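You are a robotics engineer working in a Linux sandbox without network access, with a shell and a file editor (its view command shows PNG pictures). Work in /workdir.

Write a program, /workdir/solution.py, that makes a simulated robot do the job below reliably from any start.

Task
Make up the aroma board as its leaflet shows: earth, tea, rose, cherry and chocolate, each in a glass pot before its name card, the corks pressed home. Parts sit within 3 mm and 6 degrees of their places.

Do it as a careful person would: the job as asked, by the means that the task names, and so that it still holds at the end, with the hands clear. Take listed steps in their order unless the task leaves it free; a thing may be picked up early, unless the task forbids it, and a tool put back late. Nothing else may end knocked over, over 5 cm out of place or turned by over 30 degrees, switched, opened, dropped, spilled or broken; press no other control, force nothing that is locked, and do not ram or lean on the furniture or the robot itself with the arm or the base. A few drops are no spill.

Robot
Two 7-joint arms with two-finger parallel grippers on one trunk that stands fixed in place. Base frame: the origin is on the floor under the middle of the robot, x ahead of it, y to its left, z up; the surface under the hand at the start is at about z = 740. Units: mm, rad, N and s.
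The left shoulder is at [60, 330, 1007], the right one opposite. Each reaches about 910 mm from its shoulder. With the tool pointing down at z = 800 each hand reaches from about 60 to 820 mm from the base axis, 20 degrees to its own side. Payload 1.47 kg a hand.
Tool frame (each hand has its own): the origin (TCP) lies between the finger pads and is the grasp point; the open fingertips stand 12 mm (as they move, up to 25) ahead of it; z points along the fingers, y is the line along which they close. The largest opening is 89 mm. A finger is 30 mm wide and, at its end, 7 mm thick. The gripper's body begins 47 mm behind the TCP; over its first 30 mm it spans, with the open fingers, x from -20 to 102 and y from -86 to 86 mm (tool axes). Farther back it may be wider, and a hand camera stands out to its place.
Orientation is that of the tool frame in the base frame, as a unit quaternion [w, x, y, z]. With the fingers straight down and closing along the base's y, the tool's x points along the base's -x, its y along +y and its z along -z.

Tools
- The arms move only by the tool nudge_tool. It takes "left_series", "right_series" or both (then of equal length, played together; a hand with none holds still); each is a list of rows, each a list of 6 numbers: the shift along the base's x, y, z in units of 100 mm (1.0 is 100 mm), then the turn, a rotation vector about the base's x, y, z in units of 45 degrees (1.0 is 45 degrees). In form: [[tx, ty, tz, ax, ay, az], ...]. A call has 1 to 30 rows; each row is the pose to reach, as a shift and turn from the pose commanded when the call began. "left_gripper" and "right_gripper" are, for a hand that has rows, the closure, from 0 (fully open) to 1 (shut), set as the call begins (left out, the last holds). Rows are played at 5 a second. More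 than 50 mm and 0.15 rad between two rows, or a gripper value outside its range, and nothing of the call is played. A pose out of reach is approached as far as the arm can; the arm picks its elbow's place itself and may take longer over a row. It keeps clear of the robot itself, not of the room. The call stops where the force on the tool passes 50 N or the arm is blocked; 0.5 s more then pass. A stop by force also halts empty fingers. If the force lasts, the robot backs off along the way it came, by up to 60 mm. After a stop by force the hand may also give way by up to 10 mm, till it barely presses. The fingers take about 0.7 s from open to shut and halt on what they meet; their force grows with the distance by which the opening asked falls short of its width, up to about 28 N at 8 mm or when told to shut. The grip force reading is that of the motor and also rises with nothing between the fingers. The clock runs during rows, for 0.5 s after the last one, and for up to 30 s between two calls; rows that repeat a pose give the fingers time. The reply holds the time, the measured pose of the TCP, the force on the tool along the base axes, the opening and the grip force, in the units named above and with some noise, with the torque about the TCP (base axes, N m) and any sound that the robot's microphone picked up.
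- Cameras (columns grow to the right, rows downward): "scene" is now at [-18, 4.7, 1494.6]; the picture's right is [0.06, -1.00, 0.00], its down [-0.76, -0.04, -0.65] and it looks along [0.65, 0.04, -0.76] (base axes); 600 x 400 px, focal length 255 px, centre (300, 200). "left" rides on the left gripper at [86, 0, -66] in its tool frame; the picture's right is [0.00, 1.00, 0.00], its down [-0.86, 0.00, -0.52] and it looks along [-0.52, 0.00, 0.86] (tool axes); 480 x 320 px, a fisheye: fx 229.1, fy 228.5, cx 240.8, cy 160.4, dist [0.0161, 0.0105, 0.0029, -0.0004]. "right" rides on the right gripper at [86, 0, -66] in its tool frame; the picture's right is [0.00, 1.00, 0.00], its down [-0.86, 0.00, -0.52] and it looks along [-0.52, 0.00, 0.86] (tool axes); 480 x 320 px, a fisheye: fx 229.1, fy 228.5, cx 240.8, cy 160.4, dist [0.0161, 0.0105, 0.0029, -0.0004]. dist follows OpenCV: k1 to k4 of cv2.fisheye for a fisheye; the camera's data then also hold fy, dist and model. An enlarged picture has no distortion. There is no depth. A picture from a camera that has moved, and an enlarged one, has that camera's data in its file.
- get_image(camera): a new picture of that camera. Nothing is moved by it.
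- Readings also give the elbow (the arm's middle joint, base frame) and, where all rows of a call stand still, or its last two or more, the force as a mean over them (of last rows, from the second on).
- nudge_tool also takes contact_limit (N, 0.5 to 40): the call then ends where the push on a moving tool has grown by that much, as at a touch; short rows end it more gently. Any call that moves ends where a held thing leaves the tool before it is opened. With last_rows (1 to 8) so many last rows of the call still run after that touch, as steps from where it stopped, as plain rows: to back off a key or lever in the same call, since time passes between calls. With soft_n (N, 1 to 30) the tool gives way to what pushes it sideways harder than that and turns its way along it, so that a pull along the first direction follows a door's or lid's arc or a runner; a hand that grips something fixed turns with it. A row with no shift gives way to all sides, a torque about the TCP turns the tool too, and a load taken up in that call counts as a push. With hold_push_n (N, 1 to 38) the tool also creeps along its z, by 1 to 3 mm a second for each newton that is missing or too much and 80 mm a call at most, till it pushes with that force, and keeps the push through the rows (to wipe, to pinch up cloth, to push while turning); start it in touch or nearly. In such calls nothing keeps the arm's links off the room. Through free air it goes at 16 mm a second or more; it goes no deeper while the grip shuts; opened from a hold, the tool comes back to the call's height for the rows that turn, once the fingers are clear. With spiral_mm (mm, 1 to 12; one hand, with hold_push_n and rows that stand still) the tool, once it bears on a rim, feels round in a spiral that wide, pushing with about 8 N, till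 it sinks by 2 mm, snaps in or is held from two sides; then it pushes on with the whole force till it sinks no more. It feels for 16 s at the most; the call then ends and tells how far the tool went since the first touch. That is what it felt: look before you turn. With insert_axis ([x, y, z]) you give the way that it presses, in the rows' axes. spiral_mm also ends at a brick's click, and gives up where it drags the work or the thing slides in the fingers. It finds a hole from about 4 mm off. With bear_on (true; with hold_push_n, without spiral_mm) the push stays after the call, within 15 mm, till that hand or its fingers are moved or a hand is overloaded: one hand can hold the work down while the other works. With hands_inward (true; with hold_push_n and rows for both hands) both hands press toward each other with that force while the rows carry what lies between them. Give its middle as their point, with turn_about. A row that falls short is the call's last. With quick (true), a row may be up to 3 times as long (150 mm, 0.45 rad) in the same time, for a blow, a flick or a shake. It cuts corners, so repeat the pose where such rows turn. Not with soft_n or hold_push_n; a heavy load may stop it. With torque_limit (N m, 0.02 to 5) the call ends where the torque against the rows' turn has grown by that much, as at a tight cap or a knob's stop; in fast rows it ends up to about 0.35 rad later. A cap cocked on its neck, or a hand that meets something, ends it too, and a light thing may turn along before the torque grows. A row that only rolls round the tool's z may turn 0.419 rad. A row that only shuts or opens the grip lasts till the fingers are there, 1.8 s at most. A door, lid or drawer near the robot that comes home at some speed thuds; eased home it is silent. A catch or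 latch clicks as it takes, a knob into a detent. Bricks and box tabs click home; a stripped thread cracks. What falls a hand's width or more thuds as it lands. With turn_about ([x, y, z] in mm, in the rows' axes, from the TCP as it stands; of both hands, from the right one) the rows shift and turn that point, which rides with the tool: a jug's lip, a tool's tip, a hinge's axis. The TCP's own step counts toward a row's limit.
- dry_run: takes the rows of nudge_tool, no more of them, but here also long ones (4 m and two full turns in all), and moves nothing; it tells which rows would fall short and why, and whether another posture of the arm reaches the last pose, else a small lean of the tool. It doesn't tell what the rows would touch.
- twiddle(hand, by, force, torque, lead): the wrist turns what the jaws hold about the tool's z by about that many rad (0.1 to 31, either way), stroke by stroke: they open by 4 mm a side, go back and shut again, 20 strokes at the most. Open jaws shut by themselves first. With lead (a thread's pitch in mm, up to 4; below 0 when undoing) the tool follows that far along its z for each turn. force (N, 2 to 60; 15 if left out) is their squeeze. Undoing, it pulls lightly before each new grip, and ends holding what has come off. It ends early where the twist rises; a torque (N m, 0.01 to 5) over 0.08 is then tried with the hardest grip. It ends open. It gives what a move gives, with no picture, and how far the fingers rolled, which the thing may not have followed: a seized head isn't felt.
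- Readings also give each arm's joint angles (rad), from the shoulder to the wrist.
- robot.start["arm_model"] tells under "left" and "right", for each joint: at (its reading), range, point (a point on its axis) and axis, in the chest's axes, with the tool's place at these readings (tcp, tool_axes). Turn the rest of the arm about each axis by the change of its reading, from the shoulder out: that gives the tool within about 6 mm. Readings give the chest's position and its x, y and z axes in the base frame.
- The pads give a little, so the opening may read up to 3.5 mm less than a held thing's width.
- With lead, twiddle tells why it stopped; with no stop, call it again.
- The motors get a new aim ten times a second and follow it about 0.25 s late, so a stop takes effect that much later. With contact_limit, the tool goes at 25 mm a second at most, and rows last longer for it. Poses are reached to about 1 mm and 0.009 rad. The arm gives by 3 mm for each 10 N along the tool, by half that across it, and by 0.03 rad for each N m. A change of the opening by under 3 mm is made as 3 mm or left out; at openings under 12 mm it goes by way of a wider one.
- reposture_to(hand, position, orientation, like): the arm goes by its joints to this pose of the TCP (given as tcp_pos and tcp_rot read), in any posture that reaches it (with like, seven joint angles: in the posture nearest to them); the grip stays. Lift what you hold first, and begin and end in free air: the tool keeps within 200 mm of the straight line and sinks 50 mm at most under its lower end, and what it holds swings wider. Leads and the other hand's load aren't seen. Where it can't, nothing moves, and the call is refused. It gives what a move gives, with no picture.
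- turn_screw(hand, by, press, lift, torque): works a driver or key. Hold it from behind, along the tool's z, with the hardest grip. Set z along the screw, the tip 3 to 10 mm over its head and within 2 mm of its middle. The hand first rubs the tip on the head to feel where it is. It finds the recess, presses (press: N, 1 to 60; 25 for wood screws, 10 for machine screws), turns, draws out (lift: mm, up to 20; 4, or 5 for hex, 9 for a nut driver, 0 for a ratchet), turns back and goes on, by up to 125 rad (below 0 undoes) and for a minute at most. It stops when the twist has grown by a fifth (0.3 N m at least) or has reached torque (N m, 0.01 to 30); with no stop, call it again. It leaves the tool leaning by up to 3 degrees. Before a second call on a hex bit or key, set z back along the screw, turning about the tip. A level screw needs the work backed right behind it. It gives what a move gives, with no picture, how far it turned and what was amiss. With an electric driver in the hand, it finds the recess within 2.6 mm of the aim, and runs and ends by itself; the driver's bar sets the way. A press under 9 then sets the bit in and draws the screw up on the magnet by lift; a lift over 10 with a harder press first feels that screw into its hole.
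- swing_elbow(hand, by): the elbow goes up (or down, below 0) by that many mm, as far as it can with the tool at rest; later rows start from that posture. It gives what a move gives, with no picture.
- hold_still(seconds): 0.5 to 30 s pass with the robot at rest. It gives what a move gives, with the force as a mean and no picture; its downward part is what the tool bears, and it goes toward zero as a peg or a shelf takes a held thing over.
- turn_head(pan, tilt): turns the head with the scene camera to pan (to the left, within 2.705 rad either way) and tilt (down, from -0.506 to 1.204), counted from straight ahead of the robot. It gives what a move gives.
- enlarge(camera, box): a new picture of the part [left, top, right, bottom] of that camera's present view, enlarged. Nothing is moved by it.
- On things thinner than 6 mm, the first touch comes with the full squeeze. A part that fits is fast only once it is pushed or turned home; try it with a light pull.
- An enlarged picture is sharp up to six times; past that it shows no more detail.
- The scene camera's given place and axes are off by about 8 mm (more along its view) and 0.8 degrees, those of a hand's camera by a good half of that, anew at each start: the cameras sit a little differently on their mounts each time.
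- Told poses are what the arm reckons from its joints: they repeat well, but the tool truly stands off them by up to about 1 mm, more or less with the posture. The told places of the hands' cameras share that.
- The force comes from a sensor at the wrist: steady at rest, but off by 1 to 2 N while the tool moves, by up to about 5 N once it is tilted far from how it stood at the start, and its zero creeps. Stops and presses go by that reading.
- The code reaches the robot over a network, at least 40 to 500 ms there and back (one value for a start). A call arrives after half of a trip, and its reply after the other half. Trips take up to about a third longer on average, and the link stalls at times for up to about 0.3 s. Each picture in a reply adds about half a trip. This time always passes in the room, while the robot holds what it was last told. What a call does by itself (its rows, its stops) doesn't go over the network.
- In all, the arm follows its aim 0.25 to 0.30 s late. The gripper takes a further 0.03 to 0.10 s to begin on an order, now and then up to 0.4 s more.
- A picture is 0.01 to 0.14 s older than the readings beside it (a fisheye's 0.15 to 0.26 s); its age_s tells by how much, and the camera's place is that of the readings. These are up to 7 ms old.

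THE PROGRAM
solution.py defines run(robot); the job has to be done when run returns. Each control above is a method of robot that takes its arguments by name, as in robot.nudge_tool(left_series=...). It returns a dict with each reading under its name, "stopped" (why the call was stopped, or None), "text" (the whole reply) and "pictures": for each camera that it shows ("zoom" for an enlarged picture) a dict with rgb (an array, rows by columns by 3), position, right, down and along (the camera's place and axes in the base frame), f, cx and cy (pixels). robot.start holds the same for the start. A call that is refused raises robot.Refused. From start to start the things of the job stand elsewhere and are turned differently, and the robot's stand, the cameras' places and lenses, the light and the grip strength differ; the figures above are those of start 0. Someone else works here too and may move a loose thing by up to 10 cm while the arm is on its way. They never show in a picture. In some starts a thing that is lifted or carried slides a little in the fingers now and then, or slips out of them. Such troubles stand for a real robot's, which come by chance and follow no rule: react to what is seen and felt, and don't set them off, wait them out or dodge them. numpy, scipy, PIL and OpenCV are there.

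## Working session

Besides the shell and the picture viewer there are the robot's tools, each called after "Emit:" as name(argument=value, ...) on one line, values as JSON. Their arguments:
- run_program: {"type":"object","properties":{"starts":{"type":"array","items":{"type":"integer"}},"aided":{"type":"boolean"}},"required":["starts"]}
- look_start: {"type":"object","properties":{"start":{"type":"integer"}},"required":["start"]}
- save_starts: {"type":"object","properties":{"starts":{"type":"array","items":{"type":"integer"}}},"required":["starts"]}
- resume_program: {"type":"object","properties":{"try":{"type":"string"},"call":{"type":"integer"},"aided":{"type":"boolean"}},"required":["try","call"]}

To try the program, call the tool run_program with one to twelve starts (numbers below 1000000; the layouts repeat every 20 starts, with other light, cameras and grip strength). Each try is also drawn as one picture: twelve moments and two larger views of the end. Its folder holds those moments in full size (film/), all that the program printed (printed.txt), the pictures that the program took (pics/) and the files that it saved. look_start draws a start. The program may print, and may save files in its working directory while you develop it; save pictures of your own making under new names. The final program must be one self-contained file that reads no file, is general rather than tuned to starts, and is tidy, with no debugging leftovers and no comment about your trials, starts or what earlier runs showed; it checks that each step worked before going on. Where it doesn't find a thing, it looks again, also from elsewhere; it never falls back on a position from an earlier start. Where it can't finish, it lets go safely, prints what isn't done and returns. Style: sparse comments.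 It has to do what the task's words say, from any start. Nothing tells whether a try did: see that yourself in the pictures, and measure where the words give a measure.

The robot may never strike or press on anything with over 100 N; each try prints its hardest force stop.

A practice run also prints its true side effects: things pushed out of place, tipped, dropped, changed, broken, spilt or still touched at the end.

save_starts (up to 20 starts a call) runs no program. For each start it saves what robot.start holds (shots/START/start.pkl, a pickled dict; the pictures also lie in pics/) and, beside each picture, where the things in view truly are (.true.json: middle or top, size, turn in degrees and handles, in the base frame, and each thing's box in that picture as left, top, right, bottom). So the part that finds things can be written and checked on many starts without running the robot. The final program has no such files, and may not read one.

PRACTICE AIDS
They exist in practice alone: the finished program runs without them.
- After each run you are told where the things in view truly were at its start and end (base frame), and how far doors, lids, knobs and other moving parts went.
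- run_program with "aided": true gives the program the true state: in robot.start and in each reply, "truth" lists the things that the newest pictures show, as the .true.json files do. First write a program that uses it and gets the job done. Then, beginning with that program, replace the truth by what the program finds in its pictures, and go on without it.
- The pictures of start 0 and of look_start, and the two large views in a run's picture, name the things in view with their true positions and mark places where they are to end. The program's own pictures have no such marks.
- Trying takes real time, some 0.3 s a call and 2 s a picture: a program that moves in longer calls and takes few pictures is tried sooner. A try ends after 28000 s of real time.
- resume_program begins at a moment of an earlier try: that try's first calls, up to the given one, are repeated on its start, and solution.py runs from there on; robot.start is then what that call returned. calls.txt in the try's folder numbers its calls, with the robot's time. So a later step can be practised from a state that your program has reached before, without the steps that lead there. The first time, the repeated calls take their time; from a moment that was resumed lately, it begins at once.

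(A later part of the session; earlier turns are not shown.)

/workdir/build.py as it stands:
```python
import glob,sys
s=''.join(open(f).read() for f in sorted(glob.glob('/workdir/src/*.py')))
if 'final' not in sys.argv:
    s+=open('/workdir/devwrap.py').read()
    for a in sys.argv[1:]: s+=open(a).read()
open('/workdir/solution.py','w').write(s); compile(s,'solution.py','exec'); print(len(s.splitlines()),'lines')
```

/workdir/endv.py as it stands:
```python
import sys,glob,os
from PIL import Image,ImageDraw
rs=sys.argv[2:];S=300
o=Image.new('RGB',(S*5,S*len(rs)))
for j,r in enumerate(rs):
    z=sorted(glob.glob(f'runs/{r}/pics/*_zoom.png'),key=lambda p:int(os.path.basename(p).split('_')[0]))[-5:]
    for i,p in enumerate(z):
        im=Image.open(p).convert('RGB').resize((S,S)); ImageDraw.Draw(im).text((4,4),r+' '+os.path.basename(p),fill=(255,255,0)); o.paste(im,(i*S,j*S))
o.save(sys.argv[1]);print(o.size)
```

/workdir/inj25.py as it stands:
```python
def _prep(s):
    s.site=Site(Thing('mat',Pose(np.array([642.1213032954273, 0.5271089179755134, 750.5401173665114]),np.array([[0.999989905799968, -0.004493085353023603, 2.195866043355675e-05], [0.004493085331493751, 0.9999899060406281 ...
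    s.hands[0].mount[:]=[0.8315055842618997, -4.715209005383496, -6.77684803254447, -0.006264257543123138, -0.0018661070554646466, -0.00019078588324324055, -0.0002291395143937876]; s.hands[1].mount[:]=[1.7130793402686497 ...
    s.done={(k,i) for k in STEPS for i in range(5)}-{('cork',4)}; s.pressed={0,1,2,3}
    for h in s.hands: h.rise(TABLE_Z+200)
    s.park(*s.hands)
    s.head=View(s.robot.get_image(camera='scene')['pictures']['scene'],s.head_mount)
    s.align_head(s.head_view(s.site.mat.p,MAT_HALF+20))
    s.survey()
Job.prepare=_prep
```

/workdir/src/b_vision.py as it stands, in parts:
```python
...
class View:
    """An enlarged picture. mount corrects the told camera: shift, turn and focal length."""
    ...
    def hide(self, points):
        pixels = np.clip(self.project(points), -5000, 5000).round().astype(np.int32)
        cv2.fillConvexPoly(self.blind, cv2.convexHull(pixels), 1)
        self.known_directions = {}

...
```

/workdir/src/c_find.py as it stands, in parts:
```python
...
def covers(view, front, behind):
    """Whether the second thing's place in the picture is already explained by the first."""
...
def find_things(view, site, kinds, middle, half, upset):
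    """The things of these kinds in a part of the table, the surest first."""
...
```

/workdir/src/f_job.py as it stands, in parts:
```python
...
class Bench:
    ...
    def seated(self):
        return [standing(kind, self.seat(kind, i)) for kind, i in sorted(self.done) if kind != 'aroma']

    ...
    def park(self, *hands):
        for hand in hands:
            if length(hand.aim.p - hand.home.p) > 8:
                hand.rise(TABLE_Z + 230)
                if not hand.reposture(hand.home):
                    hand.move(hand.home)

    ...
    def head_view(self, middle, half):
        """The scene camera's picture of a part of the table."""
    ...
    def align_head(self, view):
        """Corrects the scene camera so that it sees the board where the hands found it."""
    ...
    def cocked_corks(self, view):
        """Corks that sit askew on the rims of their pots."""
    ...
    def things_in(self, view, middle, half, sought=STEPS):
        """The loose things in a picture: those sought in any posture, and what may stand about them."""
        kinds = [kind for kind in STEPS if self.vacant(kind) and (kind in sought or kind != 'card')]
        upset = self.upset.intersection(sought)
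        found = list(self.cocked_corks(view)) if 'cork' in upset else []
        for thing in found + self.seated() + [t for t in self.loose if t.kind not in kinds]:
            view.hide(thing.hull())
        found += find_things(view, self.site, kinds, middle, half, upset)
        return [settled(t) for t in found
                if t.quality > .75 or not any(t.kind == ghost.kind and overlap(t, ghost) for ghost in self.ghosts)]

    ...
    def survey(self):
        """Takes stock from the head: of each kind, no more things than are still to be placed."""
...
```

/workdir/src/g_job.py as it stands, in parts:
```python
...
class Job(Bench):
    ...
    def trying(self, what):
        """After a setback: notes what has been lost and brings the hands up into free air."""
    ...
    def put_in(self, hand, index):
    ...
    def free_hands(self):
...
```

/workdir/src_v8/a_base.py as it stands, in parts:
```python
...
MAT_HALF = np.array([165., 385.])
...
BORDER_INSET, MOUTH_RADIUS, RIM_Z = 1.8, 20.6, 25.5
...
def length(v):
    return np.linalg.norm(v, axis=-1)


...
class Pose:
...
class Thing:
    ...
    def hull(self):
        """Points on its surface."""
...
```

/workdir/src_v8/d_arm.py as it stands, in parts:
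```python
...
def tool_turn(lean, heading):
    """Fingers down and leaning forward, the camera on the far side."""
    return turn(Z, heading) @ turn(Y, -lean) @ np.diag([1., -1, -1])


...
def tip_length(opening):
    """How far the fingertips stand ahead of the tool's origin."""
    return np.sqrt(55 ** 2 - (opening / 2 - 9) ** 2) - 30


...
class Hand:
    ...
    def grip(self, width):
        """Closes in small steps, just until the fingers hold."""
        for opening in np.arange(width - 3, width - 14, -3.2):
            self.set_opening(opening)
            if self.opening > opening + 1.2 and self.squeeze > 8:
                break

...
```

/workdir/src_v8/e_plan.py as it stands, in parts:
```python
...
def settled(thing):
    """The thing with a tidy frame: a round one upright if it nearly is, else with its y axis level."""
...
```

```bash
cd /workdir && sed -n 1,90p runs/021_start25/log.txt | cut -c1-230; ls runs/021_start25/pics | grep zoom.png | head -30; cat sheet.py
```

```text
#1 t904.1 r nudge rise<_prep<make_up<run [603.1, -145.4, 940.4] e[-0.6, 0.0, 0.4] F[-0.2, 0.3, -0.5] w57.1/0.0 q[0.1, 0.2, 0.2, 1.9, -0.1, 0.8, 0.1]  
#2 t905.1 r nudge rise<park<_prep<make_up [603.3, -144.8, 969.9] e[-0.2, 0.6, -0.1] F[-0.2, 0.3, -0.4] w57.1/0.1 q[0.1, 0.2, 0.2, 1.9, -0.1, 0.9, 0.1]  
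#3 t907.2 r repos reposture<park<_prep<make_up<run [520.8, -517.8, 1059.8] e[0.8, 2.2, -0.2] F[0.3, 0.2, -0.5] w57.1/0.0 q[-0.3, -0.0, -0.1, 1.8, 0.0, 1.3, -0.0]  
#4 pic {'camera': 'scene'} _prep<make_up<run<run<<module>
#5 pic {'camera': 'scene', 'box': [182, 114, 431, 279]} head_view<_prep<make_up<run<run
#6 pic {'camera': 'scene', 'box': [215, 148, 393, 267]} head_view<survey<_prep<make_up
#7 pic {'camera': 'scene', 'box': [332, 150, 512, 270]} head_view<survey<_prep<make_up
#8 pic {'camera': 'scene', 'box': [104, 147, 279, 263]} head_view<survey<_prep<make_up
  * survey 
#9 pic {'camera': 'scene', 'box': [215, 148, 393, 267]} head_view<survey<make_up<run
#10 pic {'camera': 'scene', 'box': [332, 150, 512, 270]} head_view<survey<make_up<run
#11 pic {'camera': 'scene', 'box': [104, 147, 279, 263]} head_view<survey<make_up<run
  * survey 
#12 pic {'camera': 'scene', 'box': [215, 148, 393, 267]} head_view<survey<make_up<run
#13 pic {'camera': 'scene', 'box': [332, 150, 512, 270]} head_view<survey<make_up<run
#14 pic {'camera': 'scene', 'box': [104, 147, 279, 263]} head_view<survey<make_up<run
  * survey 
      cork@[780.3, 405.3, 755.8] rot[0.3, 21.7, -1.4] s0.49 q0.47
#15 pic {'camera': 'scene', 'box': [215, 148, 393, 267]} head_view<survey<make_up<run
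#16 pic {'camera': 'scene', 'box': [332, 150, 512, 270]} head_view<survey<make_up<run
#17 pic {'camera': 'scene', 'box': [104, 147, 279, 263]} head_view<survey<make_up<run
  * survey 
  * choose ==== cork 4 none
#18 pic {'camera': 'scene', 'box': [215, 148, 393, 267]} head_view<survey<search<place
#19 pic {'camera': 'scene', 'box': [332, 150, 512, 270]} head_view<survey<search<place
#20 pic {'camera': 'scene', 'box': [104, 147, 279, 263]} head_view<survey<search<place
  * survey 
  * choose ==== cork 4 none
#22 t936.9 r nudge move<travel<view_of<scan [606.8, -89.9, 931.5] e[-0.7, -0.6, -0.3] F[-0.9, 0.8, 0.3] w88.8/0.1 q[-0.0, 0.2, 0.5, 2.1, -1.4, 0.4, 1.6]  
#23 pic {'camera': 'right', 'box': [89, 0, 389, 300]} look<view_of<scan<search
  * scan [732.4, -89.3, 760.5] 
      cork@[609.5, -142.6, 823.3] rot[32.0, 17.3, -119.8] s0.79 q0.97
  * choose ==== cork 4 cork@[609.5, -142.6, 823.3] rot[32.0, 17.3, -119.8] s0.79 q0.97 right cost3.4 aside=False
#25 t941.2 r nudge move<travel<view_of<spot [569.4, -182.6, 952.4] e[-0.1, -0.0, 0.4] F[-0.9, 0.0, -0.3] w88.8/0.1 q[-0.8, -0.0, 1.0, 2.2, 0.4, 0.6, -0.9]  
#26 pic {'camera': 'right', 'box': [109, 0, 369, 260]} look<view_of<spot<fetch
  * spot cork@[609.6, -141.3, 824.4] rot[33.2, 17.6, -120.6] s0.99 q1.03 
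#28 t944.2 r nudge move<travel<fetch [603.1, -151.9, 903.4] e[0.5, -0.2, -0.1] F[-1.2, -0.3, -0.6] w72.9/0.0 q[-0.7, 0.4, 1.0, 2.2, 0.2, 0.4, -0.9]  
#29 pic {'camera': 'right', 'box': [129, 82, 349, 302]} look<confirm<fetch
!! chocolate cork: the cork has moved
  * choose ==== cork 4 cork@[609.6, -141.3, 824.4] rot[33.2, 17.6, -120.6] s0.99 q1.03 left cost5.5 aside=False
#30 t946.2 r nudge rise<park<travel<view_of [602.8, -151.7, 970.5] e[0.0, 0.1, 0.5] F[-1.3, -0.1, -0.5] w72.9/0.0 q[-0.8, 0.2, 1.1, 2.1, 0.3, 0.6, -1.0]  
#31 t949.1 r repos reposture<park<travel<view_of<spot [520.1, -518.8, 1059.7] e[0.1, 1.2, -0.3] F[0.3, 0.3, -0.4] w72.9/0.2 q[-0.6, -0.0, 0.2, 1.8, 0.0, 1.3, -0.0]  
#33 t954.1 l nudge move<travel<view_of<spot [587.9, -64.2, 942.5] e[-1.5, 1.7, 1.2] F[0.3, -0.4, -0.1] w88.8/0.1 q[0.1, 0.4, 0.5, 1.8, 0.4, 0.6, -1.1]  
#34 pic {'camera': 'left', 'box': [108, 0, 368, 260]} look<view_of<spot<fetch
  * spot cork@[610.2, -142.1, 823.5] rot[33.3, 18.2, -119.2] s0.85 q1.01 
#36 t957.6 l nudge move<travel<fetch [598.1, -138.1, 904.7] e[-1.4, 1.1, -0.4] F[0.3, -0.2, -0.5] w72.9/0.1 q[0.6, 0.9, 0.2, 1.0, -0.3, 1.2, -1.1]  
#37 pic {'camera': 'left', 'box': [127, 44, 347, 264]} look<confirm<fetch
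!! chocolate cork: the cork has moved
  * choose ==== cork 4 cork@[610.2, -142.1, 823.5] rot[33.3, 18.2, -119.2] s0.85 q1.01 right cost8.5 aside=False
#38 t960.0 l nudge rise<park<travel<view_of [599.0, -137.8, 970.1] e[0.1, 1.0, 0.1] F[0.3, -0.5, -0.2] w72.9/0.1 q[0.6, 0.9, 0.2, 0.7, -0.2, 1.4, -1.1]  
#39 t962.8 l repos reposture<park<travel<view_of<spot [521.1, 519.2, 1059.1] e[1.1, -0.8, -0.9] F[0.2, -0.3, -0.1] w72.9/0.0 q[-0.3, -0.0, -0.1, 1.8, 0.0, 1.3, -0.0]  
#41 t966.7 r nudge move<travel<view_of<spot [569.8, -182.5, 952.3] e[-0.4, -0.4, 0.1] F[-1.0, 0.1, -0.3] w88.8/0.0 q[-0.2, 0.0, 0.4, 2.2, 0.4, 0.6, -0.9]  
#42 pic {'camera': 'right', 'box': [109, 0, 369, 260]} look<view_of<spot<fetch
  * spot cork@[609.8, -141.5, 824.7] rot[33.5, 17.5, -121.1] s0.97 q1.04 
#44 t969.8 r nudge move<travel<fetch [603.0, -152.2, 903.7] e[0.4, -0.3, -0.1] F[-1.5, -0.5, -0.5] w72.9/0.1 q[-0.2, 0.2, 0.4, 2.1, 0.6, 0.5, -1.2]  
#45 pic {'camera': 'right', 'box': [129, 82, 349, 302]} look<confirm<fetch
!! chocolate cork: the cork has moved
  * choose ==== cork 4 cork@[609.8, -141.5, 824.7] rot[33.5, 17.5, -121.1] s0.97 q1.04 left cost10.5 aside=False
#46 t972.2 r nudge rise<park<travel<view_of [602.7, -152.4, 969.9] e[-0.0, -0.4, -0.1] F[-1.4, -0.4, -0.6] w72.9/0.1 q[-0.2, 0.1, 0.4, 2.1, 0.5, 0.6, -1.1]  
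#47 t975.0 r repos reposture<park<travel<view_of<spot [520.9, -519.5, 1059.0] e[0.9, 0.5, -1.0] F[0.4, 0.1, -0.6] w72.9/0.0 q[-0.4, -0.0, 0.0, 1.8, 0.0, 1.3, -0.0]  
#49 t980.0 l nudge move<travel<view_of<spot [590.0, -65.8, 941.5] e[0.5, 0.3, -0.1] F[0.1, -0.5, 0.1] w88.8/0.1 q[0.2, 0.4, 0.5, 1.8, 0.4, 0.6, -1.1]  
#50 pic {'camera': 'left', 'box': [110, 0, 370, 260]} look<view_of<spot<fetch
  * spot cork@[610.5, -141.6, 822.9] rot[33.1, 18.1, -119.1] s0.85 q1.02 
#52 t983.9 l nudge move<travel<fetch [600.0, -138.2, 904.1] e[0.2, 0.5, -0.4] F[0.0, -0.4, 0.0] w72.9/0.0 q[0.6, 0.9, 0.2, 1.0, -0.2, 1.2, -1.1]  
#53 pic {'camera': 'left', 'box': [129, 45, 349, 265]} look<confirm<fetch
!! chocolate cork: the cork has moved
  * choose ==== cork 4 none
#54 t986.0 l nudge rise<park<survey [600.0, -138.7, 970.7] e[0.1, -0.2, 0.7] F[0.0, -0.4, 0.0] w72.9/0.0 q[0.6, 0.9, 0.2, 0.7, -0.2, 1.4, -1.1]  
#55 t988.0 l repos reposture<park<survey<search [519.5, 521.4, 1060.8] e[-0.5, 1.4, 0.8] F[0.1, -0.2, -0.2] w72.9/0.0 q[-0.3, -0.0, -0.1, 1.8, 0.0, 1.3, -0.0]  
#56 pic {'camera': 'scene', 'box': [215, 148, 393, 267]} head_view<survey<search<place
#57 pic {'camera': 'scene', 'box': [332, 150, 512, 270]} head_view<survey<search<place
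#58 pic {'camera': 'scene', 'box': [104, 147, 279, 263]} head_view<survey<search<place
  * survey 
  * choose ==== cork 4 none
#60 t999.3 r nudge move<travel<view_of<scan [553.9, -141.7, 966.3] e[0.5, -0.1, -0.3] F[-0.4, 0.8, -0.1] w88.8/0.0 q[-0.1, -0.0, 0.5, 2.2, -0.3, 0.6, 0.6]  
#61 pic {'camera': 'right', 'box': [90, 0, 390, 300]} look<view_of<scan<search
  * scan [610.5, -141.6, 822.9] 
      cork@[609.5, -141.8, 824.7] rot[33.1, 17.8, -120.0] s0.99 q1.03
  * choose ==== cork 4 cork@[609.5, -141.8, 824.7] rot[33.1, 17.8, -120.0] s0.99 q1.03 right cost2.2 aside=False
#63 t1003.4 r nudge move<travel<view_of<spot [569.6, -182.2, 953.6] e[0.1, -0.4, 0.2] F[-1.0, 0.0, -0.4] w88.8/0.1 q[-0.1, -0.0, 0.3, 2.2, 0.4, 0.6, -0.9]  
#64 pic {'camera': 'right', 'box': [109, 0, 369, 260]} look<view_of<spot<fetch
  * spot cork@[609.6, -141.1, 824.3] rot[33.3, 17.7, -120.4] s0.97 q1.04 
#66 t1006.6 r nudge move<travel<fetch [602.4, -151.9, 903.9] e[-0.2, -0.3, 0.5] F[-1.2, -0.2, -0.3] w72.9/0.1 q[-0.1, 0.2, 0.4, 2.1, 0.6, 0.5, -1.3]  
#67 pic {'camera': 'right', 'box': [129, 82, 349, 302]} look<confirm<fetch
!! chocolate cork: the cork has moved
  * choose ==== cork 4 cork@[609.6, -141.1, 824.3] rot[33.3, 17.7, -120.4] s0.97 q1.04 left cost5.5 aside=False
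#68 t1009.0 r nudge rise<park<travel<view_of [602.2, -151.7, 970.0] e[-0.3, 0.0, 0.0] F[-1.5, -0.3, -0.5] w72.9/0.1 q[-0.1, 0.1, 0.3, 2.1, 0.6, 0.6, -1.1]  
#69 t1011.8 r repos reposture<park<travel<view_of<spot [521.1, -519.1, 1060.2] e[1.1, 0.9, 0.2] F[0.3, 0.4, -0.5] w72.9/0.1 q[-0.4, -0.0, -0.0, 1.8, 0.0, 1.3, -0.0]  
#71 t1016.2 l nudge move<travel<view_of<spot [589.4, -65.7, 941.8] e[-0.0, 0.0, 0.5] F[0.6, -0.4, 0.1] w88.8/0.1 q[0.2, 0.4, 0.5, 1.8, 0.4, 0.6, -1.1]  
#72 pic {'camera': 'left', 'box': [109, 0, 369, 260]} look<view_of<spot<fetch
1002_zoom.png
1005_zoom.png
1006_zoom.png
1007_zoom.png
1010_zoom.png
1013_zoom.png
1016_zoom.png
1021_zoom.png
1024_zoom.png
1029_zoom.png
1033_zoom.png
1038_zoom.png
1041_zoom.png
1044_zoom.png
1045_zoom.png
1046_zoom.png
1049_zoom.png
1053_zoom.png
1056_zoom.png
1059_zoom.png
1062_zoom.png
1065_zoom.png
1066_zoom.png
1067_zoom.png
1068_zoom.png
1069_zoom.png
1070_zoom.png
1073_zoom.png
1076_zoom.png
1080_zoom.png
import sys
from PIL import Image,ImageDraw
out,run,*ns=sys.argv[1:];S=390;W=4
o=Image.new('RGB',(S*W,S*((len(ns)+W-1)//W)))
for i,n in enumerate(ns):
    im=Image.open(f'runs/{run}/pics/{int(n):03d}_zoom.png').convert('RGB').resize((S,S)); ImageDraw.Draw(im).text((4,4),n,fill=(255,255,0)); o.paste(im,(i%W*S,i//W*S))
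o.save(out)
```

```bash
cd /workdir && python - <<'EOF'
p='src/f_job.py'; s=open(p).read()
old=s[s.index("        found = list(self.cocked_corks(view))"):s.index("        return [settled(t) for t in found")]
new='''        cocked = list(self.cocked_corks(view)) if 'cork' in upset else []
        for thing in self.seated() + [t for t in self.loose if t.kind not in kinds]:
            view.hide(thing.hull())
        found = cocked + [t for t in find_things(view, self.site, kinds, middle, half, upset)
                          if not any(covers(view, cork, t) for cork in cocked)]
'''
s=s.replace(old,new)
open(p,'w').write(s)
EOF
sed -n 147,172p src/f_job.py
```

```text
    def cocked_corks(self, view):
        """Corks that sit askew on the rims of their pots."""
        for index in self.vacant('cork'):
            seat = self.seat('cork', index)
            if index not in self.pressed and view.near(seat.p) and view.sees(seat.p):
                cork = seek([view], Thing('cork', seat.shifted(8 * Z)), lattice(10, 10, 0, step=2), tilts(35, 7),
                            [6, 6, 3, 6, 6, 2])
                cork = judged(view, cork, self.site.white(view))
                if min(cork.quality, cork.support) > .6 and cork.p[2] > seat.p[2] + 4.5 and angle(cork.axis, Z) > 6:
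                    yield cork

    def things_in(self, view, middle, half, sought=STEPS):
        """The loose things in a picture: those sought in any posture, and what may stand about them."""
        kinds = [kind for kind in STEPS if self.vacant(kind) and (kind in sought or kind != 'card')]
        upset = self.upset.intersection(sought)
        cocked = list(self.cocked_corks(view)) if 'cork' in upset else []
        for thing in self.seated() + [t for t in self.loose if t.kind not in kinds]:
            view.hide(thing.hull())
        found = cocked + [t for t in find_things(view, self.site, kinds, middle, half, upset)
                          if not any(covers(view, cork, t) for cork in cocked)]
        return [settled(t) for t in found
                if t.quality > .75 or not any(t.kind == ghost.kind and overlap(t, ghost) for ghost in self.ghosts)]

    def follow_board(self, view):
        """Takes over another place for the board only if the picture clearly shows it there."""
        here = fit([view], self.site.board, [2, 2, 1, .01, .01, .5], 3)
```

```bash
cd /workdir && python - <<'EOF'
p='src/f_job.py'; s=open(p).read()
s=s.replace("""if t.kind not in kinds]:
            view.hide(thing.hull())
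        found = cocked""","""if t.kind not in kinds]:
            if not any(length((cork.p - thing.p)[:2]) < MOUTH_RADIUS for cork in cocked):
                view.hide(thing.hull())
        found = cocked""")
open(p,'w').write(s)
EOF
python build.py inj25.py
```

```text
2000 lines
```

Emit:
resume_program(try="019_start25", call=669)

```text
start 25: the program ran to its end; ended at 1029 s after 99 calls; force stops 0; side effects: none; picture: runs/022_start25/film.png
truly, at the start (base frame, mm): small glass pot middle [450.0, 262.0, 766.0], turned -13.0 degrees; earth clod middle [501.0, -94.0, 761.0], turned 136.0 degrees; earth name card middle [756.0, 0.0, 790.0], turned -90.0 degrees; small glass pot middle [490.0, 367.0, 776.0], turned 92.0 degrees; pressed tea ball middle [444.0, -110.0, 750.0], turned 7.0 degrees; tea name card middle [756.0, -160.0, 790.0], turned -90.0 degrees; small glass pot middle [613.0, 270.0, 776.0], turned 100.0 degrees; dried rose bud middle [483.0, 135.0, 763.0], turned 156.0 degrees; rose name card middle [756.0, 160.0, 790.0], turned -90.0 degrees; small glass pot middle [671.0, 384.0, 776.0], turned 157.0 degrees; cherry middle [515.0, 192.0, 761.0], turned -30.0 degrees; cherry name card middle [756.0, -80.0, 790.0], turned -90.0 degrees; small glass pot middle [764.0, 288.0, 776.0], turned 20.0 degrees; chocolate praline middle [455.0, -38.0, 749.0], turned -154.0 degrees; chocolate name card middle [756.0, 80.0, 790.0], turned -90.0 degrees; wide cork stopper middle [470.0, -232.0, 759.0], turned 83.0 degrees
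truly, at the end (base frame, mm): small glass pot middle [610.0, -143.0, 788.0], turned -58.0 degrees; earth clod middle [611.0, 145.0, 778.0], turned 126.0 degrees; earth name card middle [665.0, 145.0, 802.0], turned -90.0 degrees; small glass pot middle [611.0, 0.0, 788.0], turned 77.0 degrees; tea name card middle [666.0, 72.0, 802.0], turned -90.0 degrees; small glass pot middle [611.0, 73.0, 788.0], turned 84.0 degrees; rose name card middle [665.0, 0.0, 802.0], turned -90.0 degrees; small glass pot middle [611.0, 144.0, 788.0], turned 142.0 degrees; cherry middle [611.0, -79.0, 778.0], turned 51.0 degrees; cherry name card middle [665.0, -72.0, 802.0], turned -90.0 degrees; small glass pot middle [610.0, -72.0, 788.0], turned 6.0 degrees; chocolate praline middle [611.0, -138.0, 776.0], turned -124.0 degrees; chocolate name card middle [666.0, -144.0, 802.0], turned -90.0 degrees; wide cork stopper middle [611.0, 144.0, 816.0], turned 66.0 degrees; wide cork stopper middle [610.0, -72.0, 816.0], turned -134.0 degrees; wide cork stopper middle [611.0, 0.0, 816.0], turned -176.0 degrees
chocolate cork: the cork isn't where it was
The aroma board is made up.
calls 99 t 1029.1 cpu 40
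```

```bash
cd /workdir && sed -n 20,200p runs/022_start25/log.txt | cut -c1-210 | grep -v dry | head -110; python endv.py end022.png 022_start25
```

```text
#16 pic {'camera': 'scene', 'box': [332, 150, 512, 270]} head_view<survey<make_up<run
#17 pic {'camera': 'scene', 'box': [103, 147, 279, 263]} head_view<survey<make_up<run
  * survey 
      cork@[780.9, 405.1, 755.8] rot[1.3, 26.0, -5.4] s0.49 q0.50
  * choose ==== cork 4 cork@[780.9, 405.1, 755.8] rot[1.3, 26.0, -5.4] s0.49 q0.50 left cost3.9 aside=False
#19 t926.7 l nudge move<travel<view_of<spot [702.3, 406.8, 873.7] e[-0.5, 1.7, 1.0] F[0.2, -0.6, 0.0] w88.4/0.1 q[-0.3, 0.4, 0.2, 2.0, 0.1, 0.1, -0.2]  
#20 pic {'camera': 'left', 'box': [111, 0, 371, 260]} look<view_of<spot<fetch
!! chocolate cork: the cork isn't where it was
#21 t928.0 l nudge rise<trying<__exit__<place [701.5, 406.9, 880.2] e[-1.1, 1.1, 0.2] F[0.2, -0.5, -0.3] w88.4/0.1 q[-0.3, 0.4, 0.2, 2.0, 0.1, 0.1, -0.2]  
#23 t929.3 l nudge move<travel<view_of<scan [721.8, 406.0, 934.2] e[-0.9, 0.9, -0.0] F[0.4, -0.5, -0.1] w88.4/0.1 q[-0.2, 0.4, 0.1, 1.7, 0.0, 0.5, -0.1]  
#24 pic {'camera': 'left', 'box': [89, 0, 389, 300]} look<view_of<scan<look_for
  * scan [780.9, 405.1, 750.5] 
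#26 t932.2 l nudge move<travel<view_of<scan [654.4, 405.5, 854.9] e[-0.0, 0.4, -0.1] F[0.2, -0.6, -0.1] w88.4/0.0 q[-0.7, 0.6, 0.6, 2.4, 0.0, -0.6, -0.4]  
#27 pic {'camera': 'left', 'box': [90, 0, 390, 300]} look<view_of<scan<look_for
  * scan [780.9, 405.1, 750.5] 
#29 t935.0 l nudge move<travel<view_of<scan [685.3, 348.9, 885.2] e[-0.2, -1.1, 0.5] F[0.1, -0.5, -0.3] w88.4/0.1 q[0.2, 0.6, 0.1, 1.7, 1.9, -0.6, -1.4]  
#30 pic {'camera': 'left', 'box': [88, 0, 388, 300]} look<view_of<scan<look_for
  * scan [780.9, 405.1, 750.5] 
#32 t938.8 l nudge move<travel<view_of<scan [685.3, 461.0, 884.4] e[-0.2, 0.9, -0.3] F[0.3, -0.5, -0.3] w88.4/0.0 q[-1.1, 0.7, 1.0, 2.0, 0.4, 0.3, -1.3]  
#33 pic {'camera': 'left', 'box': [91, 0, 391, 300]} look<view_of<scan<look_for
  * scan [780.9, 405.1, 750.5] 
#34 t941.0 l nudge rise<park<survey [685.5, 460.4, 970.1] e[0.1, -0.1, 0.1] F[0.3, -0.7, -0.2] w88.4/0.0 q[-1.2, 0.5, 1.0, 1.9, 0.4, 0.4, -1.2]  
#35 t943.2 l repos reposture<park<survey<look_for [520.1, 520.3, 1060.1] e[0.1, 0.3, 0.1] F[0.3, -0.3, -0.2] w88.4/0.1 q[-0.5, -0.0, 0.1, 1.8, 0.0, 1.3, -0.0]  
#36 pic {'camera': 'scene', 'box': [215, 148, 393, 267]} head_view<survey<look_for<place
#37 pic {'camera': 'scene', 'box': [332, 150, 512, 270]} head_view<survey<look_for<place
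#38 pic {'camera': 'scene', 'box': [103, 147, 279, 263]} head_view<survey<look_for<place
  * survey 
  * choose ==== cork 4 none
#39 pic {'camera': 'scene', 'box': [215, 148, 393, 267]} head_view<survey<search<place
#40 pic {'camera': 'scene', 'box': [332, 150, 512, 270]} head_view<survey<search<place
#41 pic {'camera': 'scene', 'box': [103, 147, 279, 263]} head_view<survey<search<place
  * survey 
  * choose ==== cork 4 none
#43 t961.5 r nudge move<travel<view_of<scan [608.3, -86.9, 930.9] e[0.6, 2.4, -0.9] F[-0.8, 0.8, 0.4] w88.8/0.0 q[0.1, 0.2, 0.4, 2.1, -1.4, 0.4, 1.6]  
#44 pic {'camera': 'right', 'box': [92, 0, 392, 300]} look<view_of<scan<search
  * scan [732.6, -89.3, 760.5] 
      cork@[610.2, -143.0, 824.1] rot[32.0, 17.6, -118.9] s0.78 q0.98
  * choose ==== cork 4 cork@[610.2, -143.0, 824.1] rot[32.0, 17.6, -118.9] s0.78 q0.98 right cost2.6 aside=False
#46 t966.4 r nudge move<travel<view_of<spot [570.6, -184.1, 953.1] e[0.4, -1.1, 0.3] F[-0.9, 0.2, -0.3] w88.8/0.1 q[-0.6, 0.0, 0.8, 2.2, 0.4, 0.6, -0.9]  
#47 pic {'camera': 'right', 'box': [108, 0, 368, 260]} look<view_of<spot<fetch
  * spot cork@[609.6, -141.2, 824.4] rot[33.3, 17.5, -121.0] s0.99 q1.03 
#49 t969.4 r nudge move<travel<fetch [602.2, -151.8, 903.9] e[-0.3, -0.3, 0.4] F[-1.2, -0.3, -0.3] w72.9/0.1 q[-0.6, 0.3, 0.9, 2.2, 0.3, 0.4, -1.0]  
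#50 pic {'camera': 'right', 'box': [130, 82, 350, 302]} look<confirm<fetch
  * confirm cork@[610.2, -141.7, 824.3] rot[32.6, 16.9, -121.7] s0.99 q1.03 
#51 t971.2 r nudge move<fetch<place [602.7, -151.9, 883.4] e[-0.4, -0.2, -0.1] F[-1.2, -0.2, -0.4] w60.7/0.1 q[-0.5, 0.3, 0.8, 2.2, 0.3, 0.4, -1.0]  
#52 t973.8 r nudge feel<close_on<fetch [603.1, -152.3, 845.3] e[0.0, -0.6, -0.2] F[-1.1, -0.6, -0.5] w60.7/0.1 q[-0.5, 0.4, 0.8, 2.2, 0.2, 0.3, -1.0]  
#53 t975.4 r nudge set_opening<grip<close_on<fetch [603.1, -152.2, 845.4] e[0.0, -0.5, -0.1] F[-1.4, -0.2, -0.1] w46.9/18.1 q[-0.5, 0.4, 0.8, 2.2, 0.2, 0.3, -1.0]  
#54 t977.0 r nudge move<fetch<place [603.9, -152.2, 865.4] e[0.8, -0.5, -0.1] F[-1.3, -0.3, -0.4] w46.9/18.0 q[-0.5, 0.4, 0.8, 2.2, 0.3, 0.3, -1.0]  
  * fetch cost7.3 width47.0 head55 aside=False L-0 load cork@[0.4, 0.0, 24.6] rot[180.0, 0.0, 0.0] s0.99 q1.03
#56 t978.1 r nudge move<travel<look_at_seat<approach [603.5, -152.2, 871.8] e[0.1, -0.3, 0.1] F[-1.3, -0.3, -0.5] w46.9/18.0 q[-0.5, 0.4, 0.8, 2.2, 0.3, 0.3, -1.0]  
#57 t980.5 r nudge move<travel<look_at_seat<approach [530.7, -165.5, 872.1] e[-0.2, -0.3, 0.4] F[0.5, -0.1, -0.8] w46.9/18.0 q[-0.1, 0.2, 0.4, 2.1, -0.1, 0.9, 0.2]  
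#58 t981.5 r nudge move<travel<look_at_seat<approach [531.0, -165.5, 868.6] e[0.1, -0.3, -0.1] F[0.4, 0.0, -0.6] w46.9/17.9 q[-0.1, 0.2, 0.4, 2.1, -0.1, 0.9, 0.2]  
#59 pic {'camera': 'right', 'box': [104, 0, 374, 270]} look<look_at_seat<approach<insert<put_in
  * check_load cork@[0.7, 0.3, 24.2] rot[-179.9, 0.0, 0.3] s0.81 q1.03 
  * find_seat [608.5, -143.6, 816.0] board@[608.5, 0.0, 778.0] rot[-0.0, -0.0, 0.2] s0.00 q0.00
#61 t984.3 r nudge move<travel<insert<put_in [607.5, -143.0, 867.4] e[-0.4, 0.5, 0.1] F[0.1, 0.0, -0.7] w46.9/18.3 q[-0.0, 0.5, 0.4, 1.7, -0.2, 1.0, 0.2]  
#62 t985.5 r nudge move<travel<insert<put_in [607.6, -143.2, 859.1] e[-0.3, 0.3, -0.1] F[0.3, 0.0, -0.7] w46.9/18.2 q[-0.0, 0.5, 0.4, 1.7, -0.2, 1.0, 0.2]  
#63 t986.5 r nudge move<settle<insert<put_in [607.7, -143.2, 859.3] e[-0.2, 0.3, 0.1] F[0.4, -0.1, -0.7] w46.9/18.7 q[-0.0, 0.5, 0.4, 1.7, -0.2, 1.0, 0.2]  
#64 t988.9 r nudge feel<insert<put_in<place [608.1, -143.9, 842.1] e[0.3, -0.5, 6.8] F[0.5, 0.2, -0.3] w46.9/17.8 q[-0.0, 0.5, 0.4, 1.7, -0.2, 0.9, 0.2] stopped in row 9 (right hand): the force on the tool chan
#65 t990.3 r nudge set_opening<let_go<put_in<place [608.1, -144.0, 842.1] e[0.3, -0.6, -0.1] F[0.3, 0.0, -0.6] w55.4/0.1 q[-0.0, 0.5, 0.4, 1.7, -0.2, 0.9, 0.2]  
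#66 t991.5 r nudge move<let_go<put_in<place [607.7, -143.6, 882.3] e[-0.1, -0.2, 0.1] F[0.4, 0.0, -0.7] w55.4/0.1 q[-0.0, 0.5, 0.4, 1.7, -0.2, 1.0, 0.2]  
#67 pic {'camera': 'right', 'box': [141, 64, 341, 264]} look<inspect<put_in<place<make_up
  * seen_seated cork@[608.9, -143.7, 818.3] rot[-0.3, 0.2, 0.2] s0.87 q0.00 off[-0.2, 0.3, 2.2] 
#69 t993.2 r nudge move<travel<press [609.0, -143.6, 881.1] e[0.1, 0.1, 0.1] F[0.3, 0.1, -0.6] w13.5/0.3 q[-0.0, 0.5, 0.4, 1.7, -0.2, 1.0, 0.2]  
#70 t994.3 r nudge move<settle<press [609.1, -143.5, 877.1] e[0.2, 0.2, 0.1] F[0.3, -0.1, -0.6] w13.5/0.0 q[-0.0, 0.5, 0.4, 1.7, -0.2, 1.0, 0.2]  
#71 t996.4 r nudge feel<press<put_in [609.3, -143.3, 854.5] e[0.3, 0.3, 9.5] F[0.5, -0.1, 0.2] w13.5/0.0 q[0.0, 0.5, 0.4, 1.7, -0.2, 1.0, 0.2] stopped in row 8 (right hand): the force on the tool changed by as 
#72 t997.6 r nudge press<put_in<place [609.7, -143.5, 854.3] e[0.6, 0.1, 2.8] F[-0.1, 0.3, 3.9] w13.5/0.7 q[0.0, 0.5, 0.4, 1.7, -0.2, 1.0, 0.2]  
#73 t998.8 r nudge press<put_in<place [609.9, -143.0, 854.2] e[1.1, 0.4, 5.7] F[-1.2, -0.8, 8.4] w13.5/0.1 q[0.0, 0.5, 0.4, 1.7, -0.2, 1.0, 0.2]  
#74 t1000.0 r nudge press<put_in<place [609.9, -143.0, 854.1] e[2.0, 0.8, 8.6] F[-1.5, -0.8, 12.3] w13.5/0.1 q[0.0, 0.5, 0.4, 1.7, -0.2, 0.9, 0.2]  
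#75 t1001.2 r nudge press<put_in<place [610.1, -142.8, 853.7] e[3.2, 1.4, 11.2] F[-2.2, -1.2, 16.0] w13.5/0.3 q[0.0, 0.5, 0.4, 1.7, -0.2, 0.9, 0.2]  
#76 t1002.4 r nudge press<put_in<place [609.4, -142.9, 853.0] e[4.0, 2.0, 13.5] F[-1.3, -0.3, 18.6] w13.9/0.0 q[0.0, 0.5, 0.4, 1.7, -0.2, 0.9, 0.2]  snap
#77 t1003.7 r nudge press<put_in<place [609.1, -142.9, 854.7] e[-0.3, 0.0, -0.3] F[0.4, -0.1, -0.4] w13.5/0.0 q[0.0, 0.5, 0.4, 1.7, -0.2, 1.0, 0.2]  
#78 t1004.9 r nudge move<press<put_in [608.7, -143.6, 899.2] e[-0.2, 0.1, -0.8] F[0.4, -0.2, -0.6] w13.5/0.1 q[0.0, 0.5, 0.4, 1.7, -0.2, 1.1, 0.2]  
  * press None
#79 t1006.4 r nudge rise<park<travel<view_of [609.1, -143.5, 970.1] e[0.3, 0.1, 0.1] F[0.3, 0.1, -0.7] w13.5/0.1 q[0.0, 0.4, 0.4, 1.5, -0.2, 1.2, 0.2]  
#80 t1007.6 r repos reposture<park<travel<view_of<review [519.2, -521.6, 1059.5] e[-0.8, -1.6, -0.5] F[-0.1, -0.2, -0.6] w13.5/0.2 q[-0.5, -0.0, 0.1, 1.8, 0.0, 1.3, -0.0]  
#82 t1010.9 l nudge move<travel<view_of<review [558.1, 144.6, 918.7] e[0.2, 0.6, 0.4] F[0.1, -0.4, 0.2] w88.4/0.2 q[-0.4, 0.0, 0.7, 2.4, -0.9, 0.3, 1.2]  
#83 pic {'camera': 'left', 'box': [139, 28, 339, 228]} look<view_of<review<make_up<run
  * seen_seated cork@[611.6, 143.8, 815.2] rot[0.0, 2.5, 0.2] s1.00 q0.00 off[3.6, -0.2, -0.8] 
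  * seen_seated card:earth@[666.7, 144.6, 799.0] rot[-0.1, 0.3, 0.3] s1.00 q0.00 off[3.7, 0.4, -3.0] 
#85 t1012.6 l nudge move<travel<view_of<review [541.5, 71.6, 904.1] e[-0.1, -0.4, 0.4] F[0.2, -0.5, 0.0] w88.4/0.0 q[-0.2, 0.1, 0.8, 2.3, -1.5, 0.4, 1.9]  
#86 pic {'camera': 'left', 'box': [139, 28, 339, 228]} look<view_of<review<make_up<run
  * seen_seated cork@[611.8, 72.0, 816.6] rot[-0.0, 1.6, 0.2] s0.95 q0.00 off[3.5, -0.1, 0.5] 
  * seen_seated card:tea@[667.3, 71.0, 799.6] rot[-0.0, 0.6, 0.0] s1.00 q0.00 off[4.1, -1.3, -2.4] 
#88 t1014.1 l nudge move<travel<view_of<review [542.1, -0.0, 903.8] e[0.2, -0.0, 0.1] F[0.3, -0.4, 0.2] w88.4/0.0 q[-0.1, 0.3, 0.8, 2.1, -1.5, 0.7, 1.9]  
#89 pic {'camera': 'left', 'box': [139, 28, 339, 228]} look<view_of<review<make_up<run
  * seen_seated cork@[611.8, -0.7, 816.5] rot[0.3, 1.8, 0.2] s0.93 q0.00 off[3.3, -0.7, 0.5] 
  * seen_seated card:rose@[667.0, -0.9, 800.9] rot[0.0, -0.7, 0.1] s1.00 q0.00 off[3.5, -1.1, -1.1] 
#90 t1015.7 l nudge rise<park<travel<view_of [541.7, 0.7, 970.2] e[-0.3, 0.7, 0.2] F[0.2, -0.5, -0.2] w88.4/0.0 q[-0.2, 0.2, 0.9, 2.1, -1.2, 0.6, 1.6]  
#91 t1019.3 l repos reposture<park<travel<view_of<review [520.3, 519.6, 1060.4] e[0.3, -0.4, 0.4] F[0.2, -0.3, -0.1] w88.4/0.0 q[-0.6, -0.0, 0.2, 1.8, 0.0, 1.3, -0.0]  
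#93 t1023.1 r nudge move<travel<view_of<review [543.5, -71.8, 903.4] e[1.3, 0.2, -0.3] F[-1.0, 0.7, 0.3] w88.4/0.1 q[-0.6, 0.3, 1.2, 2.3, -1.6, 0.6, 1.9]  
#94 pic {'camera': 'right', 'box': [139, 29, 339, 229]} look<view_of<review<make_up<run
  * seen_seated cork@[607.8, -72.1, 817.2] rot[0.2, 1.8, 0.2] s0.97 q0.00 off[-1.0, -0.2, 1.2] 
  * seen_seated card:cherry@[664.3, -71.8, 800.7] rot[-0.0, 0.5, 0.4] s1.00 q0.00 off[0.5, -0.1, -1.4] 
#96 t1024.8 r nudge move<travel<view_of<review [558.7, -144.1, 918.2] e[-0.3, -0.1, -0.1] F[-0.5, 0.9, -0.1] w88.4/0.0 q[-1.1, 0.3, 1.5, 2.3, -1.2, 0.5, 1.3]  
#97 pic {'camera': 'right', 'box': [140, 27, 340, 227]} look<view_of<review<make_up<run
  * seen_seated cork@[608.5, -143.7, 816.6] rot[-0.3, 2.2, 0.2] s1.00 q0.00 off[-0.6, 0.3, 0.5] 
  * seen_seated card:chocolate@[665.0, -143.9, 801.1] rot[0.1, 0.1, 0.4] s1.00 q0.00 off[0.9, -0.1, -0.9] 
#98 t1026.2 r nudge rise<park<run<run [558.9, -144.7, 970.6] e[-0.0, -0.7, 0.6] F[-0.6, 0.6, 0.4] w88.8/0.1 q[-1.4, 0.3, 1.8, 2.3, -1.1, 0.6, 1.2]  
#99 t1029.1 r repos reposture<park<run<run<<module> [520.6, -520.1, 1059.9] e[0.6, -0.1, -0.1] F[0.5, 0.2, -0.6] w88.4/0.1 q[-0.6, -0.0, 0.2, 1.8, 0.0, 1.3, -0.0]  
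!! The aroma board is made up.
(1500, 300)
```

View /workdir/end022.png

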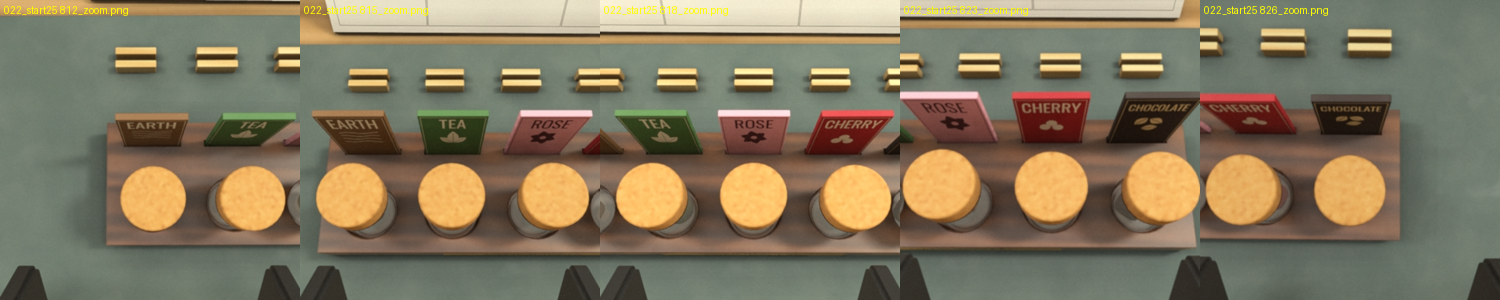

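```bash
cd /workdir && python - <<'EOF'
s=open('inj25.py').read()
a=s.index("    for h in s.hands: h.rise"); 
s=s[:a]+'''    s.head=View(s.robot.get_image(camera='scene')['pictures']['scene'],s.head_mount)
    h=s.hands[1]; grip=tool_turn(10,0).T
    h.load=Thing('cork',Pose(np.array([0,0,tip_length(47)])-grip@(1.5*Z),grip))
    s.hands[0].aim=s.hands[0].pose
    with s.trying('inj'): s.put_in(h,4)
    s.free_hands() if h.load else None
    s.park(*s.hands)
    s.align_head(s.head_view(s.site.mat.p,MAT_HALF+20))
    s.survey()
Job.prepare=_prep
'''
open('inj25b.py','w').write(s)
EOF
python build.py inj25b.py
```

```text
2004 lines
```

Emit:
resume_program(try="019_start25", call=645)

```text
start 25: the program ran to its end; ended at 997 s after 83 calls; force stops 0; side effects: none; picture: runs/023_start25/film.png
truly, at the start (base frame, mm): small glass pot middle [450.0, 262.0, 766.0], turned -13.0 degrees; earth clod middle [501.0, -94.0, 761.0], turned 136.0 degrees; earth name card middle [756.0, 0.0, 790.0], turned -90.0 degrees; small glass pot middle [490.0, 367.0, 776.0], turned 92.0 degrees; pressed tea ball middle [444.0, -110.0, 750.0], turned 7.0 degrees; tea name card middle [756.0, -160.0, 790.0], turned -90.0 degrees; small glass pot middle [613.0, 270.0, 776.0], turned 100.0 degrees; dried rose bud middle [483.0, 135.0, 763.0], turned 156.0 degrees; rose name card middle [756.0, 160.0, 790.0], turned -90.0 degrees; small glass pot middle [671.0, 384.0, 776.0], turned 157.0 degrees; cherry middle [515.0, 192.0, 761.0], turned -30.0 degrees; cherry name card middle [756.0, -80.0, 790.0], turned -90.0 degrees; small glass pot middle [764.0, 288.0, 776.0], turned 20.0 degrees; chocolate praline middle [455.0, -38.0, 749.0], turned -154.0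 degrees; chocolate name card middle [756.0, 80.0, 790.0], turned -90.0 degrees; wide cork stopper middle [470.0, -232.0, 759.0], turned 83.0 degrees
truly, at the end (base frame, mm): small glass pot middle [610.0, -143.0, 788.0], turned -57.0 degrees; earth clod middle [611.0, 145.0, 778.0], turned 126.0 degrees; earth name card middle [665.0, 145.0, 802.0], turned -90.0 degrees; small glass pot middle [611.0, 0.0, 788.0], turned 77.0 degrees; tea name card middle [666.0, 72.0, 802.0], turned -90.0 degrees; small glass pot middle [611.0, 73.0, 788.0], turned 84.0 degrees; rose name card middle [665.0, 0.0, 802.0], turned -90.0 degrees; small glass pot middle [611.0, 144.0, 788.0], turned 142.0 degrees; cherry middle [611.0, -79.0, 778.0], turned 51.0 degrees; cherry name card middle [665.0, -72.0, 802.0], turned -90.0 degrees; small glass pot middle [610.0, -72.0, 788.0], turned 6.0 degrees; chocolate praline middle [611.0, -138.0, 776.0], turned -124.0 degrees; chocolate name card middle [665.0, -144.0, 802.0], turned -90.0 degrees; wide cork stopper middle [611.0, 144.0, 816.0], turned 66.0 degrees; wide cork stopper middle [610.0, -72.0, 816.0], turned -134.0 degrees; wide cork stopper middle [611.0, 0.0, 816.0], turned -176.0 degrees
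inj: the cork has rolled in the fingers
The aroma board is made up.
calls 83 t 997.3 cpu 39
```

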